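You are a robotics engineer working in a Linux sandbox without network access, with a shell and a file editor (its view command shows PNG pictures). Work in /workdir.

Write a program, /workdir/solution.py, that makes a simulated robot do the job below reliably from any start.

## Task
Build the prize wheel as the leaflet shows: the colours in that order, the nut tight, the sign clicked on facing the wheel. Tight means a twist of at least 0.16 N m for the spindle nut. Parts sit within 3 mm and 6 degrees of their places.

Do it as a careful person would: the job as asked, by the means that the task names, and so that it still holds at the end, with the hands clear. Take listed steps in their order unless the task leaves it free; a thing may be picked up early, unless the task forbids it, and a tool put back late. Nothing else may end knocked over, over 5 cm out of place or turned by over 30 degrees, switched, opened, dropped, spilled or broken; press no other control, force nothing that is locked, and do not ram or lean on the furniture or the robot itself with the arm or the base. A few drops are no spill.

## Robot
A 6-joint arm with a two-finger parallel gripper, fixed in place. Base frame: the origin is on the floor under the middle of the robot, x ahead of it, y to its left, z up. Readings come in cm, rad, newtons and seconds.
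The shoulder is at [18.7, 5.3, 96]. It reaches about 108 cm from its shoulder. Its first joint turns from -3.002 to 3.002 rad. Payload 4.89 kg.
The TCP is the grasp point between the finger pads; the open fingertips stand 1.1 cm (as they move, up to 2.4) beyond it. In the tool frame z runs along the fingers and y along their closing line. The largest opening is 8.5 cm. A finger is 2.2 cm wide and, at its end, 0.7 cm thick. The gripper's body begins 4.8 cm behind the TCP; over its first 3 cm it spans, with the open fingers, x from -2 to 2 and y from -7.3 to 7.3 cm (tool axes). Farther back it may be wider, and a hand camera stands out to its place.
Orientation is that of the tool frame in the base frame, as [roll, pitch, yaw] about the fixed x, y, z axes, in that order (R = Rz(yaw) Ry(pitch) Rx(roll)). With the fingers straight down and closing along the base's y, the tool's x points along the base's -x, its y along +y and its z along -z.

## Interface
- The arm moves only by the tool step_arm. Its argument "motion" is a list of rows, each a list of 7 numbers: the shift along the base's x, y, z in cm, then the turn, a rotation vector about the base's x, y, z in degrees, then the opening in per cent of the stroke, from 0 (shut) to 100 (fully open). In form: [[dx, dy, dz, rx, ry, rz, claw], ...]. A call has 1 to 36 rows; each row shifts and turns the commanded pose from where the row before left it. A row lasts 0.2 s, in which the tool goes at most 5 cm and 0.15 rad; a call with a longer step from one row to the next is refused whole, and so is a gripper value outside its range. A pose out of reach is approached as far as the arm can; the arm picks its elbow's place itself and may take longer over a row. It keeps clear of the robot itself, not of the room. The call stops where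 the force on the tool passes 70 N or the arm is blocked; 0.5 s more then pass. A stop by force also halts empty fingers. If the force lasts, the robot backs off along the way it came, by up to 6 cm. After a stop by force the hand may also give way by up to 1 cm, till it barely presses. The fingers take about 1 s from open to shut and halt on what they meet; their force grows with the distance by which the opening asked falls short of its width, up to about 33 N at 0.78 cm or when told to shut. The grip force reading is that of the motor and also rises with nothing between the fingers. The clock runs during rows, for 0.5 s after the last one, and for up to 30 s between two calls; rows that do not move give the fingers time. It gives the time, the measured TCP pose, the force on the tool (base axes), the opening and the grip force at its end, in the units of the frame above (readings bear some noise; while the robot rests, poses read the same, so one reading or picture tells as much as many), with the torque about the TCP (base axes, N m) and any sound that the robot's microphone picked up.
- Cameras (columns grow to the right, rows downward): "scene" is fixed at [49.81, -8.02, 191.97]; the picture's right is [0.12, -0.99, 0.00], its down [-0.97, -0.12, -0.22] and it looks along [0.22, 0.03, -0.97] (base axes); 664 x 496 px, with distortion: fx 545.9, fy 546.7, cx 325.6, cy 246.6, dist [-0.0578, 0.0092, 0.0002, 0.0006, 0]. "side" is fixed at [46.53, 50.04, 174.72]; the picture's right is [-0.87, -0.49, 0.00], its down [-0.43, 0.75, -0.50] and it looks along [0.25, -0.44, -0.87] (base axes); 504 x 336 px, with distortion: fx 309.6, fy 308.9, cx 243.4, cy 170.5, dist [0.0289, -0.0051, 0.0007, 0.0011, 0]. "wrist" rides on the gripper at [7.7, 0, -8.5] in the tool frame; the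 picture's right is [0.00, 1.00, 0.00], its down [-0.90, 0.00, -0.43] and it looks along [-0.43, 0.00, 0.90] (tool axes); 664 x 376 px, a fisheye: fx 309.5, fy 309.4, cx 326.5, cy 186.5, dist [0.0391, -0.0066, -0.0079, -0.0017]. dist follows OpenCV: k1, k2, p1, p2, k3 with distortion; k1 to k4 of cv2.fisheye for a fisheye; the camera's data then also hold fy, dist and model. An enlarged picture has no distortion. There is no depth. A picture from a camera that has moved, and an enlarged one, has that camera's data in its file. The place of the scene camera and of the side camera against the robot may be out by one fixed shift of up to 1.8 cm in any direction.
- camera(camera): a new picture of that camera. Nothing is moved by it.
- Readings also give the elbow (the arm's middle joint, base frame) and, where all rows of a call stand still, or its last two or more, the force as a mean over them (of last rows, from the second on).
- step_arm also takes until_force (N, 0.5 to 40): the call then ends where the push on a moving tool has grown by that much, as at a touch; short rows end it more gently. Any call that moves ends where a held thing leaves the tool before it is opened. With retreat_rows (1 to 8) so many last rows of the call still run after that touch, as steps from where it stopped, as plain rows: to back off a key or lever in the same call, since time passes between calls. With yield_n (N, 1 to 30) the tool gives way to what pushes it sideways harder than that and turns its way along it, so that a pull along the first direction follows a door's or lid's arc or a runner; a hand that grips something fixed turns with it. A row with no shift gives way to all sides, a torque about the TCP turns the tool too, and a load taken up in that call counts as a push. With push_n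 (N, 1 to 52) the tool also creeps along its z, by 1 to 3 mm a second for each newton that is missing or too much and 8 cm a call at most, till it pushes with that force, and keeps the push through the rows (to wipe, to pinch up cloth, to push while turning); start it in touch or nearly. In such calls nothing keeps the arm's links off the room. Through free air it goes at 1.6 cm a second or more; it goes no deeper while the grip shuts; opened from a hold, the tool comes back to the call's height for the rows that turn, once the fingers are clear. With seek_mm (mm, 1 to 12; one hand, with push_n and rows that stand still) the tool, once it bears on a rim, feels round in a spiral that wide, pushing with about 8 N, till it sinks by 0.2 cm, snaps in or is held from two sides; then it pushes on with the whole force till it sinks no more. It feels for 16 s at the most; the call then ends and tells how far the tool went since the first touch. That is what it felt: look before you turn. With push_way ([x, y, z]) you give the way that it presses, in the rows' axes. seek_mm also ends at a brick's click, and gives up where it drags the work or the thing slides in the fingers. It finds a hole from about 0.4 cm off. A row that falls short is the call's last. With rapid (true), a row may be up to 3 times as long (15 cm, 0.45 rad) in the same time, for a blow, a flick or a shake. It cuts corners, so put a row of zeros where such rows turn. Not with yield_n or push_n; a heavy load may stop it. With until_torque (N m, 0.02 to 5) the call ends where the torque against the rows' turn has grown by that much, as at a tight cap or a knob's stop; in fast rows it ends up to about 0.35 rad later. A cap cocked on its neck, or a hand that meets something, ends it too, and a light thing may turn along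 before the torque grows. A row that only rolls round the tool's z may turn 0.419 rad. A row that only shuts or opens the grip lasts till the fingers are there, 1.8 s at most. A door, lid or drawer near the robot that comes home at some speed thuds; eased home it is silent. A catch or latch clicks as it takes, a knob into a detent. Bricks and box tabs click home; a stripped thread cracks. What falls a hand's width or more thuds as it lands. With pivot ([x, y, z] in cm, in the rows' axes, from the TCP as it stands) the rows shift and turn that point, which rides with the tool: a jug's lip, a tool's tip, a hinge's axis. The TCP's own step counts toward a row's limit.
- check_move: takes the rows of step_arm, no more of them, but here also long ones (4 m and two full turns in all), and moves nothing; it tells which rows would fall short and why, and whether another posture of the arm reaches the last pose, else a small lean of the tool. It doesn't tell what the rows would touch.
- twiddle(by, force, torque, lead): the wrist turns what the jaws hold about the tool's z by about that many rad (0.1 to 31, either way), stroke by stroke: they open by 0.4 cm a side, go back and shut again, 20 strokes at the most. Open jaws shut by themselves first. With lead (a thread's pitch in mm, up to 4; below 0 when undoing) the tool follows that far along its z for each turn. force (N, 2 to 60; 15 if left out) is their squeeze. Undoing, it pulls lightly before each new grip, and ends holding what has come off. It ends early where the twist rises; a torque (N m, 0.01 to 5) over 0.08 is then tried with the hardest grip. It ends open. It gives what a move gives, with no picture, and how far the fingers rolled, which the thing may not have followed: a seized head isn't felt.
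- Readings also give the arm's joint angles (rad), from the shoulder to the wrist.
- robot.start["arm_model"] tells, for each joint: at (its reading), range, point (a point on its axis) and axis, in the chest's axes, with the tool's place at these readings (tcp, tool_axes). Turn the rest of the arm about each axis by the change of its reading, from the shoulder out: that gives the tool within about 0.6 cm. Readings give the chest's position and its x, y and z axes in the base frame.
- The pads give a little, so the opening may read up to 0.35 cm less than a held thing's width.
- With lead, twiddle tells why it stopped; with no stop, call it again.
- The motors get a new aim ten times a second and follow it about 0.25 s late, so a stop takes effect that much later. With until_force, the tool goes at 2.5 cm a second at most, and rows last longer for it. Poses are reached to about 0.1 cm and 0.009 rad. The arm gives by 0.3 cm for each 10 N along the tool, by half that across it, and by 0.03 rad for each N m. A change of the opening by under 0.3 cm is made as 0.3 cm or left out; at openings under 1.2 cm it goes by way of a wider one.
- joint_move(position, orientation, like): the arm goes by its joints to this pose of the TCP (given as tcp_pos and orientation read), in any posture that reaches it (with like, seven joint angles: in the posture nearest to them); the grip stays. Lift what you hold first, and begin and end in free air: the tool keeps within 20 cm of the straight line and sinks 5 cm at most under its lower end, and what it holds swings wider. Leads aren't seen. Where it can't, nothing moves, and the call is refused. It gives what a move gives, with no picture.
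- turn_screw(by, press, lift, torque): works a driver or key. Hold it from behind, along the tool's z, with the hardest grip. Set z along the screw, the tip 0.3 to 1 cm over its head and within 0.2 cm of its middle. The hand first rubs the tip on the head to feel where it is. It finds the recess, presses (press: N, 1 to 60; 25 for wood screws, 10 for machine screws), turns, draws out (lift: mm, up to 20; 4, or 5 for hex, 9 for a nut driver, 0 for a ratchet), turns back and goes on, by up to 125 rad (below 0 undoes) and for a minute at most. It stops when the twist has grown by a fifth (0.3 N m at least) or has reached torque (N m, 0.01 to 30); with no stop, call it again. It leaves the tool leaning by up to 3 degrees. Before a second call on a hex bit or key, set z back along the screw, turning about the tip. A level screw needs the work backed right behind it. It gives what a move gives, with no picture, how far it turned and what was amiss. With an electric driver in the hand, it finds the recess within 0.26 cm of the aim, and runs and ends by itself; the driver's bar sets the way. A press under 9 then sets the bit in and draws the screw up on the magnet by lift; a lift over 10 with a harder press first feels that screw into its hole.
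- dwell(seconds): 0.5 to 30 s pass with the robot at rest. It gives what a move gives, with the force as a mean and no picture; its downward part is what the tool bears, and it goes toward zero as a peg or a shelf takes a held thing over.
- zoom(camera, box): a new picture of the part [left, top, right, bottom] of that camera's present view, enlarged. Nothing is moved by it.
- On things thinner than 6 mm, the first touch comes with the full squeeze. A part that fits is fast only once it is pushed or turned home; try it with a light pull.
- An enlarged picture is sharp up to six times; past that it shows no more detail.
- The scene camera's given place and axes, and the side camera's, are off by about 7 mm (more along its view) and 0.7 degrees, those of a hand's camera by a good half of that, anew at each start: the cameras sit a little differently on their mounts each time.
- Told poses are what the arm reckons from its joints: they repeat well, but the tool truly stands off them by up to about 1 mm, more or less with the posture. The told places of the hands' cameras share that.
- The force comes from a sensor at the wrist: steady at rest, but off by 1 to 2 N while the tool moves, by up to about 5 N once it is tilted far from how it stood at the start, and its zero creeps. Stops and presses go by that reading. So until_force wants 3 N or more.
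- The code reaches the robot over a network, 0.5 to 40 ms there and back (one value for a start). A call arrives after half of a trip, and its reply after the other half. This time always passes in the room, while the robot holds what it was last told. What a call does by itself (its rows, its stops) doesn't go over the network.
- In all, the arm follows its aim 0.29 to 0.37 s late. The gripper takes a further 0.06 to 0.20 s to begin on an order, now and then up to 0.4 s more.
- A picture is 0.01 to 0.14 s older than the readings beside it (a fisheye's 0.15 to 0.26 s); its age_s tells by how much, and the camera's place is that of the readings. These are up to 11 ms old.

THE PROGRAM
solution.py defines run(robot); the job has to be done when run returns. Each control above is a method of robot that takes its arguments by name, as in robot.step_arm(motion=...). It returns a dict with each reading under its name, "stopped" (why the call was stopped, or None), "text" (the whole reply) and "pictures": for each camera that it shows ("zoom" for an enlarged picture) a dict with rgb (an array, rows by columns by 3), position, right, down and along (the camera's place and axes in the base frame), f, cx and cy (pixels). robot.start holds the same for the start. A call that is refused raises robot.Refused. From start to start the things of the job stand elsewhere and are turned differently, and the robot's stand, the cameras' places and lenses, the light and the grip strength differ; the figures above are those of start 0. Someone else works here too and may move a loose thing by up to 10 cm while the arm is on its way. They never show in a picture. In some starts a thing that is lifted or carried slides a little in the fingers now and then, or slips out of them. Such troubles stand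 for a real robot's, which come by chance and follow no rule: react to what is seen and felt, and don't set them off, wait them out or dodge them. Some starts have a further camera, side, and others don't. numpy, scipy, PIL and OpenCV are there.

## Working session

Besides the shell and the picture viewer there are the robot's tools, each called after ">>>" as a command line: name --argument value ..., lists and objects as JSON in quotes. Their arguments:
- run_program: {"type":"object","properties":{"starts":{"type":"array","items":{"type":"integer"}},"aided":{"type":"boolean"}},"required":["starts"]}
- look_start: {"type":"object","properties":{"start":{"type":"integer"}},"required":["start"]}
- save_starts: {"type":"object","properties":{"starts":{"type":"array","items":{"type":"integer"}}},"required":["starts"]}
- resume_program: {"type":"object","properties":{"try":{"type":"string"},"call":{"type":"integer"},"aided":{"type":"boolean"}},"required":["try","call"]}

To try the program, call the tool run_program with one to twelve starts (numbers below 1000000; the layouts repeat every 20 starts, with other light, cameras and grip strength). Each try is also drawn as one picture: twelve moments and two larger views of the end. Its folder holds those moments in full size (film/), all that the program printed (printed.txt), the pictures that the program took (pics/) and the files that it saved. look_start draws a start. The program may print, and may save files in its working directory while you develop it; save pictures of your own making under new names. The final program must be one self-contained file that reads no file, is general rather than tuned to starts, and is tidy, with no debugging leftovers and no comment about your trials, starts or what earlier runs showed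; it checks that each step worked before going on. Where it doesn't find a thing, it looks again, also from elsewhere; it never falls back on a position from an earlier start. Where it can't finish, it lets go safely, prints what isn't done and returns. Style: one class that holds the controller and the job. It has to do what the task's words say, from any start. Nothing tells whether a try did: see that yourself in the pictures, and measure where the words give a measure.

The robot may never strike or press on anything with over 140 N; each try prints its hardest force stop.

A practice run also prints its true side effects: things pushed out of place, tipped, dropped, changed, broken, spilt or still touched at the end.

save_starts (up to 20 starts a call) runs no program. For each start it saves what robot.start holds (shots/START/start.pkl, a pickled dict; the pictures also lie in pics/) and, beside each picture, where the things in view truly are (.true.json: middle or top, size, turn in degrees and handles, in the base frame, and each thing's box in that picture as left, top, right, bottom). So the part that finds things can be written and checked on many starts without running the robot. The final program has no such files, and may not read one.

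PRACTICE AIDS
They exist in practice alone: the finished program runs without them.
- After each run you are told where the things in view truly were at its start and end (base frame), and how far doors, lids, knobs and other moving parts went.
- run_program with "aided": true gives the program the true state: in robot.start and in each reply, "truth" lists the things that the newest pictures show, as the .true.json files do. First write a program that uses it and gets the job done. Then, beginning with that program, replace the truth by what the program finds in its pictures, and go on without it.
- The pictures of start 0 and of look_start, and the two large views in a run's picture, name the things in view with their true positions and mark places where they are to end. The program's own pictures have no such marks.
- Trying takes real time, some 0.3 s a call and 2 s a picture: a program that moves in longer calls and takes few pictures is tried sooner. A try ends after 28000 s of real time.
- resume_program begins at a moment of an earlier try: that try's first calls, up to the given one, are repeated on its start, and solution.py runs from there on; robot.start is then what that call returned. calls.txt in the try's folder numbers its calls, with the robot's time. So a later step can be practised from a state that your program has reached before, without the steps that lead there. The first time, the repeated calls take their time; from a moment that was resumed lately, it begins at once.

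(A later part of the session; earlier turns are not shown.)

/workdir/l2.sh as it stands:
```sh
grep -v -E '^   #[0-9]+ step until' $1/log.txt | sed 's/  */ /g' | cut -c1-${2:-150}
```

>>> resume_program --try "026_start15" --call 471 --aided true

```text
start 15: the program ran to its end; ended at 1090 s after 41 calls; force stops 0; side effects: none; picture: runs/031_start15/film.png
truly, at the start (base frame, cm): prize wheel foot middle [69.6, -0.1, 78.9], turned -85.0 degrees; bearing collar middle [65.6, 13.0, 75.8], turned -98.0 degrees; spinning wheel middle [65.3, 29.0, 77.4], turned -90.0 degrees; red prize wedge middle [65.2, -31.2, 77.3], turned -90.0 degrees; white prize wedge middle [89.2, -40.0, 76.4], turned -163.0 degrees; blue prize wedge middle [55.8, -50.7, 76.4], turned -84.0 degrees; yellow prize wedge middle [75.2, -39.1, 77.3], turned -90.0 degrees; green prize wedge middle [65.2, -39.1, 77.3], turned -90.0 degrees; pink prize wedge middle [75.2, -31.2, 77.3], turned -90.0 degrees; black prize wedge middle [63.5, -17.2, 76.9], turned -139.0 degrees; orange prize wedge middle [51.0, -23.4, 77.3], turned -145.0 degrees; hub cover middle [62.4, 49.9, 76.0], turned 42.0 degrees; pointer post middle [53.9, 20.8, 80.2], turned -90.0 degrees; pointer arrow middle [58.1, -35.8, 76.5], turned -15.0 degrees; spindle nut middle [50.6, 6.3, 75.7], turned -13.0 degrees; prize wheel sign middle [85.8, 38.6, 76.0], turned -78.0 degrees
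truly, at the end (base frame, cm): prize wheel foot middle [69.6, -0.1, 78.9], turned -85.0 degrees; bearing collar middle [66.7, -0.4, 77.0], turned -108.0 degrees; spinning wheel middle [66.7, -0.4, 79.3], turned -46.0 degrees; red prize wedge middle [72.3, -0.5, 79.8], turned -90.0 degrees; white prize wedge middle [70.7, -4.5, 79.8], turned -135.0 degrees; blue prize wedge middle [66.6, -6.1, 79.8], turned 180.0 degrees; yellow prize wedge middle [62.7, -4.4, 79.8], turned 134.0 degrees; green prize wedge middle [60.9, -0.3, 79.8], turned 89.0 degrees; pink prize wedge middle [62.7, 3.7, 79.8], turned 44.0 degrees; black prize wedge middle [66.7, 5.3, 79.8], turned 0.0 degrees; orange prize wedge middle [70.8, 3.5, 79.8], turned -46.0 degrees; hub cover middle [66.7, -0.4, 80.4], turned 44.0 degrees; pointer post middle [79.0, 0.8, 80.5], turned -174.0 degrees; pointer arrow middle [58.1, -35.8, 76.5], turned -15.0 degrees; spindle nut middle [66.7, -0.4, 82.4], turned 35.0 degrees; prize wheel sign middle [85.8, 38.6, 76.0], turned -78.0 degrees
post True
```

```bash
cd /workdir && bash l2.sh runs/031_start15
```

```text
#471 step post t=1007
 #475 hunt post True err [ 0.15 0.09 -0.34] tilt 90.1/90 12s
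 #479 located post 0.71 [77.8 12.5 75.6] err [ 0.04 0.01 -0.19] tilt 89.7/90 
 plan post False price 3.46 width 1.56 tool tilt 24 -> 66 0.6s [53.56 36.59 75.89]
 #487 load post [0.57 0.87] moved [-0.07 0.03 -0.06] [ 0.5 -0.2 3.2] err [0.08 0.11 0.04] tilt 0.3/0
#491 step post t=1054
 #495 located post 0.75 [53.5 36.5 80.1] err [ 0.04 0.09 -0.06] tilt 0.3/0 
 #503 load post [0.83 0.85] moved [ 0.02 -0. -0. ] [-0.1 -0.1 -0.3] err [ 0.03 0.01 -0.05] tilt 0.2/0
 #504 track foot True [0.8] moved [-0.01 -0.03 -0. ] [0. 0. 0.1] err [ 0.01 -0.03 -0.06] tilt 0.0/0
 #506 pushed post True short -0.03
#508 step post t=1085
 #512 located post 0.79 [79. 0.8 80.5] err [ 0.05 -0. 0.03] tilt 0.7/0 aside 0.06 above 0.07 turn 1.6
 seat post [0.81 0.81] before [0.06 0.07 1.55] after [0.06 0.03 1.5 ]
```

```bash
cd /workdir && cat mk.sh && wc -l src/*.py && cat src/10_*.py src/20_*.py
```

```text
#!/bin/bash
# mk.sh [extra files...] : builds solution.py from src (+ dev files)
cd /workdir
python3 - "$@" <<'PY'
import sys,glob
parts=[open(f).read().strip('\n') for f in sorted(glob.glob('src/*.py'))]
out=''
for f,p in zip(sorted(glob.glob('src/*.py')),parts):
    out+=('' if not out else '\n\n' if p.startswith('    ') else '\n\n\n')+p
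out+='\n'
open('core.py','w').write(out)
for f in sys.argv[1:]: out+='\n\n'+open(f).read()
open('solution.py','w').write(out)
PY
python3 -c "import ast;ast.parse(open('solution.py').read())" && wc -l solution.py
  189 src/10_geometry.py
  206 src/20_models.py
  272 src/30_vision.py
  264 src/40_arm.py
  228 src/50_find.py
  260 src/60_handle.py
  134 src/70_job.py
 1553 total
"""Builds the prize wheel that the leaflet shows.

Every part has a 3-D model whose edges are fitted to pictures. A part is found, gripped, measured
again in the fingers, put in its place under force control and then checked by camera.
Lengths are in cm, and poses are 4 x 4 matrices in the base frame unless their name says otherwise.
"""
import itertools

import cv2
import numpy as np
from scipy.optimize import least_squares, linear_sum_assignment
from scipy.spatial.transform import Rotation

X, Y, Z = np.eye(3)
FINGERS_DOWN = np.diag([-1.0, 1.0, -1.0, 1.0])


# ---------------------------------------------------------------- poses and solids

def frame(place=(0, 0, 0), turn=(0, 0, 0)):
    pose = np.eye(4)
    pose[:3, :3] = cv2.Rodrigues(np.array(turn, float))[0]
    pose[:3, 3] = place
    return pose


def turned(axis, degrees):
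    return frame(turn=np.radians(degrees) * axis)


def inverse(pose):
    result = np.eye(4)
    result[:3, :3] = pose[:3, :3].T
    result[:3, 3] = -pose[:3, :3].T @ pose[:3, 3]
    return result


def apply(pose, points):
    return np.asarray(points, float) @ pose[:3, :3].T + pose[:3, 3]


def shifted(pose, by):
    return frame(by) @ pose


def unit(vectors):
    return vectors / np.maximum(np.linalg.norm(vectors, axis=-1, keepdims=True), 1e-12)


def turn_between(first, second):
    """Rotation vector, in base axes, that takes the first pose's axes to the second's."""
    return Rotation.from_matrix(second[:3, :3] @ first[:3, :3].T).as_rotvec()


def angle(first, second):
    return np.degrees(np.arccos(np.clip(first @ second, -1, 1)))


def tilt(pose):
    return angle(pose[:3, 2], Z)


def heading(vector):
    return np.degrees(np.arctan2(vector[1], vector[0]))


def wrapped(degrees, period=360.0):
    return (degrees + period / 2) % period - period / 2


def nudged(pose, step, pivot):
    """The pose shifted by step[:3] and turned by step[3:] about the pivot."""
    return frame(pivot + step[:3], step[3:]) @ frame(-pivot) @ pose


def aligned(pose, direction, pivot):
    """The pose turned about the pivot, the shortest way, till its z axis has the direction."""
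    turn = unit(np.cross(pose[:3, 2], direction)) * np.radians(angle(pose[:3, 2], direction))
    return nudged(pose, np.r_[0, 0, 0, turn], pivot)


def circle(radius, sides=40, at=(0, 0)):
    a = np.arange(sides) * 2 * np.pi / sides
    return np.c_[np.cos(a), np.sin(a)] * radius + at


def rectangle(width, length, at=(0, 0)):
    return np.array([[-width, -length], [width, -length], [width, length], [-width, length]]) / 2 + at


def arc(radius, start, end, count):
    a = np.radians(np.linspace(start, end, count))
    return radius * np.c_[np.cos(a), np.sin(a)]


def prism(outline, low, high, step, rims=(0, 1), sides=True, solid=True, pose=np.eye(4)):
    """A convex prism: samples of its edges, and its faces as planes.

    An edge sample is a row of place, direction and the normals of the two faces that meet there;
    the normals are zero where the edge is sharp, and so shows from every side.
    """
    corners = np.asarray(outline, float)
    spans = np.roll(corners, -1, 0) - corners
    ends = np.r_[0, np.cumsum(np.linalg.norm(spans, axis=1))]
    along = np.c_[unit(spans), np.zeros(len(spans))]
    normals = np.cross(along, Z)
    count = max(12, int(ends[-1] / step))
    run = (np.arange(count) + 0.5) / count * ends[-1]
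    side = np.searchsorted(ends, run) - 1
    rim = corners[side] + along[side, :2] * (run - ends[side])[:, None]
    rows = [np.c_[rim, np.full(count, (low, high)[k]), along[side], np.zeros((count, 6))] for k in rims]
    if sides:
        count = max(1, int((high - low) / step))
        for k, corner in enumerate(corners):
            faces = np.r_[normals[k - 1], normals[k]] * (normals[k - 1] @ normals[k] > 0.85)
            rows += [np.r_[corner, low + (j + 0.5) / count * (high - low), Z, faces][None] for j in range(count)]
    hull = np.vstack([np.c_[corners, np.full(len(corners), z)] for z in (low, high)])
    planes = np.vstack([np.c_[normals, (normals[:, :2] * corners).sum(1)], [0, 0, 1, high], [0, 0, -1, -low]])
    middle = (hull.min(0) + hull.max(0)) / 2
    solids = [(planes, middle, np.linalg.norm(hull - middle, axis=1).max(), hull)] if solid else []
    return placed({'edges': np.vstack(rows + [np.zeros((0, 12))]), 'solids': solids}, pose)


def line(outline, height, step, pose=np.eye(4)):
    """The edge samples of a flat, closed line such as the rim of a hole."""
    return prism(outline, height, height, step, rims=(1,), sides=False, solid=False, pose=pose)


def placed_solids(solids, pose):
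    result = []
    for planes, middle, radius, hull in solids:
        normals = planes[:, :3] @ pose[:3, :3].T
        result.append((np.c_[normals, planes[:, 3] + normals @ pose[:3, 3]], apply(pose, middle), radius,
                       apply(pose, hull)))
    return result


def placed(shape, pose):
    edges = (shape['edges'].reshape(-1, 3) @ pose[:3, :3].T).reshape(-1, 12)
    edges[:, :3] += pose[:3, 3]
    return {'edges': edges, 'solids': placed_solids(shape['solids'], pose)}


def joined(*pieces, **traits):
    solids = [solid for piece in pieces for solid in piece['solids']]
    hull = np.vstack([solid[3] for solid in solids])
    middle = (hull.min(0) + hull.max(0)) / 2
    return dict(edges=np.vstack([piece['edges'] for piece in pieces]), solids=solids, hull=hull, middle=middle,
                radius=np.linalg.norm(hull - middle, axis=1).max(), **traits)


def distances(points, solids, within):
    """How far each point is from the nearest solid (a lower bound); 'within' where it is farther."""
    result = np.full(len(points), float(within))
    if solids:
        middles, radii = np.array([s[1] for s in solids]), np.array([s[2] for s in solids])
        rough = np.linalg.norm(points[:, None] - middles, axis=2) - radii
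        for k in np.flatnonzero((rough < within).any(0)):
            planes = solids[k][0]
            result = np.minimum(result, np.maximum((points @ planes[:, :3].T - planes[:, 3]).max(1), rough[:, k]))
    return result


def ray_misses(points, eye, middles):
    """How far the lines of sight from the eye to the points pass from each of the middles."""
    rays, offsets = points - eye, middles - eye
    lengths = np.linalg.norm(rays, axis=1, keepdims=True)
    along = rays / lengths @ offsets.T
    near = np.clip(along, 0, lengths)
    return np.sqrt(np.maximum((offsets ** 2).sum(1) - 2 * along * near + near ** 2, 0))


def hidden(points, eye, solids, balls=None):
    """Which points lie behind one of the solids or balls, seen from the eye."""
    result = np.zeros(len(points), bool)
    if balls is not None:
        result |= (ray_misses(points, eye, balls[:, :3]) < balls[:, 3] + 0.12).any(1)
    if solids:
        near = ray_misses(points, eye, np.array([s[1] for s in solids])) < [s[2] for s in solids]
        for k in np.flatnonzero(near.any(0)):
            planes, rows = solids[k][0], np.flatnonzero(near[:, k] & ~result)
            height = points[rows] @ planes[:, :3].T - planes[:, 3] + 0.03
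            drop = height - (planes[:, :3] @ eye - planes[:, 3] + 0.03)
            crossing = height / np.where(np.abs(drop) < 1e-9, 1e-9, drop)
            enters = np.where(drop > -1e-9, crossing, 0).max(1, initial=0)
            result[rows] = enters < np.where(drop <= -1e-9, crossing, 1).min(1, initial=1)
    return result


# ---------------------------------------------------------------- the kit and the hand

# Each part's own frame stands as it does in the finished wheel: z up, y from the spindle to the post.
# rests: the turns in which a part can lie. period: the turn about z after which it looks the same.
# spots: points on its surface that show its colour.
UPRIGHT = np.eye(4)
RIM = joined(prism(circle(10.0, 96), 0, 1.12, 0.5, rims=(), sides=False), line(circle(10.0, 96), 1.17, 0.4),
             line(circle(9.58, 96), 1.17, 0.5))
PEG = joined(prism(circle(0.594, 24, (0, 7.81)), 0.79, 2.63, 0.15, rims=(0,)),
             line(circle(0.44, 24, (0, 7.81)), 2.77, 0.06))
SHAPES = {
    'foot': joined(
        prism(np.vstack([arc(8.36, 136.3, 403.7, 50), [[1.96, 14.15], [-1.96, 14.15]]]), 0, 1.25, 0.4, sides=False),
        prism(circle(0.59, 24), 1.25, 6.42, 0.15), prism(circle(0.4, 24), 6.6, 7.7, 0.1, rims=()),
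        line(circle(0.29), 7.82, 0.15), prism(rectangle(2.78, 2.78, (0, 12.34)), 1.25, 3.22, 0.2),
        line(rectangle(1.65, 1.65, (0, 12.34)), 3.22, 0.2),
        rests=[UPRIGHT], period=360, sure=0.42,
        spots=np.c_[np.vstack([circle(5.0, 12), [(x, y) for x in (-2.3, 2.3) for y in (11, 12)]]), np.full(16, 1.25)]),
    'wheel': joined(
        RIM, prism(circle(1.6), 1.12, 2.97, 0.2, rims=(1,)), line(circle(0.61), 2.97, 0.15),
        *[line(rectangle(0.24, 7.6, (0, 5.6)), 1.12, 0.5, turned(Z, 22.5 + 45 * k)) for k in range(8)],
        rests=[UPRIGHT], period=45, spots=np.c_[circle(6.0, 8), np.full(8, 1.13)]),
    'collar': joined(
        prism(circle(1.594), 0, 1.6, 0.1), line(circle(0.63), 0, 0.1), line(circle(0.63), 1.6, 0.1),
        rests=[UPRIGHT, turned(X, 90)], period=0,
        spots=np.vstack([np.c_[circle(r, 12), np.full(12, z)] for r, z in ((1.1, 0), (1.6, 0.8), (1.1, 1.6))])),
    'cover': joined(
        prism(circle(2.494, 64), 0, 2.0, 0.14), line(circle(0.63), 2.0, 0.08), line(circle(2.12), 0, 0.2),
        rests=[UPRIGHT, turned(X, 90)], period=0,
        spots=np.vstack([np.c_[circle(r, 12), np.full(12, z)] for r, z in ((1.6, 0), (2.5, 1.0), (1.6, 2.0))])),
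    'nut': joined(
        prism(circle(1.402, 12), 0.4, 1.5, 0.08), prism(circle(0.8, 24), 0, 0.4, 0.08, rims=(0,)),
        line(circle(0.43), 0, 0.08), line(circle(0.43), 1.5, 0.08),
        rests=[UPRIGHT, turned(X, 90) @ turned(Z, 15)], period=30,
        spots=np.vstack([np.c_[circle(r, 12), np.full(12, z)] for r, z in ((1.1, 0.4), (1.4, 0.95), (0.9, 1.5))])),
    'post': joined(
        prism(rectangle(1.555, 1.555), 0, 5.97, 0.15), prism(rectangle(0.957, 0.957), 5.97, 8.55, 0.1),
        line(rectangle(1.555, 1.555), 0, 0.07),
        rests=[UPRIGHT, turned(X, 90)], period=90,
        spots=np.vstack([np.c_[circle(0.79, 4), np.full(4, z)] for z in (2.5, 4.0, 5.5)] + [8.55 * Z])),
    'arrow': joined(
        prism(rectangle(2.42, 2.42), 0, 1.17, 0.12), line(rectangle(1.05, 1.05), 1.17, 0.1),
        prism([[0, -5.145], [1.197, -1.21], [-1.197, -1.21]], 0, 1.15, 0.12),
        rests=[UPRIGHT], period=360,
        spots=np.array([[x, y, z] for x, y in ((-0.85, 0), (0.85, 0), (0, 0.85), (0, -1.8), (0, -2.6), (0, -3.4))
                        for z in (0, 1.17)])),
    'sign': joined(
        prism(rectangle(2.42, 2.42), 0.02, 1.97, 0.15), prism(rectangle(6.945, 0.555), 2.0, 5.95, 0.15),
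        rests=[UPRIGHT, turned(X, 103), turned(X, 125)], period=180,
        spots=np.array([[x, y, z] for x in (-2.9, 2.9) for y, z in ((-0.28, 2.5), (0.28, 2.5), (0, 5.95))]
                       + [[x, y, z] for x in (-0.6, 0.6) for y, z in ((-1.21, 1), (1.21, 1), (-0.8, 1.97), (0.8, 1.97))])),
    'wedge': joined(
        prism(np.vstack([[[-0.553, 1.85], [0.553, 1.85]], arc(9.38, 68.7, 111.3, 12)]), 0, 0.79, 0.15), PEG,
        rests=[UPRIGHT], period=360,
        spots=np.array([[x * side, y, z] for x, y in ((0.3, 2.6), (0.5, 3.4), (0.3, 4.2), (2.2, 7.6), (2.5, 8.3),
                                                      (1.6, 8.5)) for side in (-1, 1) for z in (0, 0.79)])),
    'board': joined(prism(rectangle(29.8, 23.85), 0, 0.9, 0.5, rims=(1,), sides=False),
                    rests=[UPRIGHT], period=180, yaws=range(-90, 90, 3),
                    spots=np.array([[x, y, 0.9] for x in np.linspace(-13.5, 13.5, 6) for y in (-10.7, 10.7)])),
    'leaflet': joined(
        prism(rectangle(41.6, 30.0, (0, 15.0)), -0.3, 0, 0.8, rims=(1,), sides=False),
        *[line(rectangle(9.9, 8.6, (x, y)), 0, 1.2) for x in (-15.0, -4.97, 5.07, 15.1) for y in (5.1, 13.85, 22.6)],
        line(circle(2.84, at=(15.2, 3.96)), 0, 0.3),
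        rests=[turned(X, 60.75)], period=360, yaws=range(-126, -53, 3),
        spots=np.array([[x, y, 0] for x in (-19.2, -9.2, 0.9, 10.9) for y in (1.5, 10.3, 19.0)])),
}
POST_HOLDER, SIGN_PEG = np.array([-8.5, -9.75, 0.9]), np.array([13.25, 8.4, 0.9])
RACK = (prism(rectangle(2.75, 2.75, POST_HOLDER[:2]), 0.9, 2.45, 1)['solids']
        + prism(circle(0.5, 8, SIGN_PEG[:2]), 0.9, 2.3, 1)['solids'])
LEAFLET_PROP = prism([[-0.5, 30.0], [-0.5, 0.0], [26.0, 14.6]], -21, 21, 9, pose=turned(Y, 90))['solids']
COLOUR_DISC = np.array([15.2, 3.96, 0])

WEDGES = ('red', 'orange', 'yellow', 'green', 'blue', 'pink', 'white', 'black')
TILES = list(itertools.product((48, 72, 96), range(-60, 61, 24)))
LEAFLET_TILES = list(itertools.product(range(76, 120, 12), range(-36, 37, 12)))
VIEW_PAIRS = (((-12, 0), (18, 0)), ((15, 80), (-12, 0)), ((15, -80), (-12, 0)), ((18, 0), (15, 80)))
BOARDS = ('wheel board', 'wedge board')
STROKE, FINGER_WIDTH = 8.5, 2.2

# Colours in the terms of tone(), then the spreads of hue and of lightness; metal mirrors what is near it.
TONES = {
    'red': (0.30, 0.155, -0.6, 0.035, 0.4), 'orange': (0.26, 0.26, -0.43, 0.035, 0.4),
    'yellow': (0.075, 0.275, -0.17, 0.035, 0.4), 'green': (-0.21, 0.065, -0.74, 0.04, 0.4),
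    'blue': (-0.08, -0.26, -0.57, 0.04, 0.4), 'pink': (0.155, 0.015, -0.16, 0.035, 0.4),
    'white': (0.01, 0.015, 0.1, 0.03, 0.3), 'black': (0, -0.01, -1.1, 0.03, 0.4),
    'foot': (0, -0.01, -1.0, 0.03, 0.3), 'wheel': (0, 0, 0, 0.03, 0.3), 'nut': (0, 0, -1.15, 0.03, 0.4),
    'collar': (0.105, 0.29, -0.45, 0.04, 0.7), 'cover': (0, 0.01, -0.3, 0.06, 1.5),
    'post': (0.02, 0.04, -0.3, 0.05, 0.7), 'arrow': (0.34, 0.18, -0.65, 0.04, 0.4),
    'sign': (0.085, 0.32, -0.33, 0.04, 0.6), 'board': (0.07, 0.125, -0.26, 0.04, 0.4),
    'leaflet': (0.01, 0.02, -0.12, 0.04, 0.5),
}


def kind(name):
    return 'wedge' if name in WEDGES else name.split()[-1]


def shape_of(name):
    return SHAPES[kind(name)]


def fingertip(gap):
    """How far the fingertips stand beyond the TCP at this opening."""
    return float(np.interp(gap, (0, 2.1, 3.46, 5.13, 6.84, 8.5), (2.42, 2.39, 2.29, 2.05, 1.69, 1.1)))


def hand_balls(gap):
    """The hand as balls (x, y, z, radius) in the tool frame."""
    tip, half = fingertip(gap), gap / 2
    balls = [(x, side * (half + 0.35), tip - back, 0.35) for back in np.arange(0.35, 3.7, 0.55)
             for x in (-0.75, -0.25, 0.25, 0.75) for side in (-1, 1)]
    for side in (-1, 1):
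        balls += [(x, side * (half + out), tip - back, radius) for x in (-0.45, 0.45)
                  for out, back, radius in ((0.6, 1.9, 0.55), (0.8, 2.7, 0.7), (1.1, 3.6, 0.9), (1.4, 4.7, 1.2))]
        balls += [(0, side * (half + 1.5), tip - 6.0, 1.7), (0, side * (half / 2 + 3.0), -6.4, 2.1),
                  (0, side * 4.8, -8.6, 2.4), (0, side * 2.0, -6.9, 2.2)]
    balls += [(x, side * (half + out), tip, 0) for x in (-1.1, 1.1) for out in (0, 0.7) for side in (-1, 1)]
    balls += [(0, 0, -9.5, 4.0), (0, 0, -14.0, 4.6), (0, 0, -19.0, 4.8)]
    return np.array(balls)


CAMERA_BALLS = np.array([(x, y, z, 2.0) for x, z in ((8.5, -9.6), (5.5, -11.0)) for y in (-2.6, 0, 2.6)])


def grips(point, width, depth, turns, swings=(0, 12, 24, 36, 48, 56), rises=(0, 0.25), price=0.0, hold=UPRIGHT):
    """Ways to hold a part, as (price, tool pose in the part's frame, opening).

    The fingers come down the z of 'hold', close along its y across the point and reach 'depth' below it.
    They are turned about that z, and swung about the closing line through their lower corner.
    """
    result = []
    for turn, swing, rise in itertools.product(turns, {*swings, *(-np.array(swings))}, rises):
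        corner = np.copysign(FINGER_WIDTH / 2, swing) * X
        place = corner * np.cos(np.radians(swing)) ** 2 + (rise - depth) * Z
        pose = (frame(point) @ hold @ turned(Z, turn) @ frame(place) @ turned(Y, swing)
                @ frame(fingertip(width) * Z - corner) @ FINGERS_DOWN)
        result.append((price + abs(swing) / 25 + 2 * rise, pose, width))
    return result


def spares(shape, grip):
    """Whether the opened fingers keep off the part."""
    balls = hand_balls(grip[2] + 1)
    return (distances(apply(grip[1], balls[:, :3]), shape['solids'], 9) - balls[:, 3]).min() > 0.25


def fallen_grips(height, width, depth, turns, lean, swings=(0, 12, 24, 36, 48, 56)):
    """Makeshift grips across the axis of a part that lies with this lean."""
    return [grip for turn in turns for grip in grips((0, 0, height), width, depth, (90, 270), swings, price=MAKESHIFT,
                                                     hold=turned(Z, turn) @ turned(X, lean))]


def flat_grips(point, thickness, turn):
    """Makeshift grips on the two faces of a flat part, from the edge that the turn leads to."""
    return grips(point, thickness, 0.6, (0, 180), (0, 20, 40), (0,), MAKESHIFT + 3, turned(Z, turn) @ turned(X, 90))


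# A grip with this price or more will do for carrying a part, but not for fitting it.
MAKESHIFT = 2.0
GRIPS = {
    'collar': (grips((0, 0, 0.8), 3.2, 0.5, range(0, 360, 15))
               + fallen_grips(0.8, 3.2, 0.8, range(0, 360, 30), 90, (0, 20, 40))),
    'wheel': grips((0, 0, 2.2), 3.2, 0.8, range(0, 360, 15), swings=(0, 12, 24)),
    'wedge': ([grip for turn in range(-180, 180, 15)
               for grip in grips((0, 7.81, 1.9), 1.19, 0.8, [90 + turn], price=abs(turn) / 200)]
              + flat_grips((1.85, 6.8, 0.4), 0.79, 67.5) + flat_grips((-1.85, 6.8, 0.4), 0.79, -67.5)),
    'cover': (grips((0, 0, 1.0), 5.0, 0.6, range(0, 360, 15))
              + fallen_grips(1.0, 5.0, 0.8, range(0, 360, 30), 90, (0, 20, 40))
              + fallen_grips(1.0, 5.0, 0.6, range(0, 180, 30), 180)),
    'nut': (grips((0, 0, 0.95), 2.71, 0.55, range(15, 360, 30), swings=(0,), rises=(0, 0.15))
            + grips((0, 0, 0.95), 2.71, 0.7, range(15, 360, 30), swings=(12, 24, 36, 48, 56), price=MAKESHIFT)
            + fallen_grips(0.95, 2.71, 0.7, range(15, 360, 30), 90, (0, 20, 40))
            + fallen_grips(0.95, 2.71, 0.35, range(15, 180, 30), 180)),
    'post': (grips((0, 0, 4.8), 1.56, 1.0, range(0, 360, 90), swings=(0, 12, 24, 36), rises=(0,))
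             + [grip for height in (3.5, 4.8, 1.4) for grip in fallen_grips(height, 1.56, 0.55, range(0, 360, 90), 90)]),
    'arrow': (grips((0, 0, 0.6), 2.42, 0.35, (90, 270))
              + flat_grips((0, 0, 0.6), 1.17, 90) + flat_grips((0, 0, 0.6), 1.17, -90)),
    'sign': (grips((0, 0, 4.6), 0.56, 1.0, (0, 180), swings=(0, 12, 24), rises=(0,))
             + [grip for side in (-1, 1) for height, width, depth, price in
                ((3.2, 6.95, 0.7, 0), (2.5, 6.95, 0.7, 1), (0.6, 2.42, 0.5, 0), (0.2, 2.42, 0, 1))
                for grip in grips((0, 0, height), width, depth, (90, 270), range(0, 61, 10), price=MAKESHIFT + price,
                                  hold=turned(X, 90 * side)) if spares(SHAPES['sign'], grip)]
             + [grip for side in (-1, 1) for grip in grips((0, 0.47 * side, 2.98), 6.1, 0.35, (0, 180), rises=(0,),
                                                           price=MAKESHIFT + 4, hold=turned(X, 103 * side))]),
}

# The turns in which a part is put down between two grips, each stage one step farther from upright.
# A flat part is leaned on its edge so that it falls the right way up.
STAGES = {
    'collar': [[turned(X, 90)]], 'wheel': [], 'post': [[turned(X, 90)]], 'sign': [[turned(X, 103)]],
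    'cover': [[turned(X, 90)], [turned(X, 180)]], 'nut': [[turned(X, 90) @ turned(Z, 15)], [turned(X, 180)]],
    'wedge': [[turned(Y, 60 * side) @ turned(Z, 22.5 * side) for side in (-1, 1)]],
    'arrow': [[turned(Y, 55 * side) for side in (-1, 1)]],
}

# For each part: what carries it, its place there, how far it slides in, and the push (N) that takes it home.
SEATS = {
    'collar': ('foot', (0, 0, 1.2), 6.6, 10), 'wheel': ('foot', (0, 0, 2.8), 5.0, 10),
    'wedge': ('wheel', (0, 0, 0.6), 0.6, 0), 'cover': ('foot', (0, 0, 4.4), 3.4, 10),
    'nut': ('foot', (0, 0, 6.6), 1.2, 8), 'post': ('foot', (0, 12.34, 1.2), 2.0, 12),
    'arrow': ('post', (0, 0, 6.0), 2.6, 10), 'sign': ('post', (0, 0, 7.2), 1.4, 10),
}
ON_SPINDLE = ('collar', 'wheel', 'cover', 'nut')
THREAD, PITCH_MM, NUT_TWIST = 0.75, 1.25, 0.3
POCKET_PLAY = 0.1
CLICK_PUSHES = (27, 38)
```

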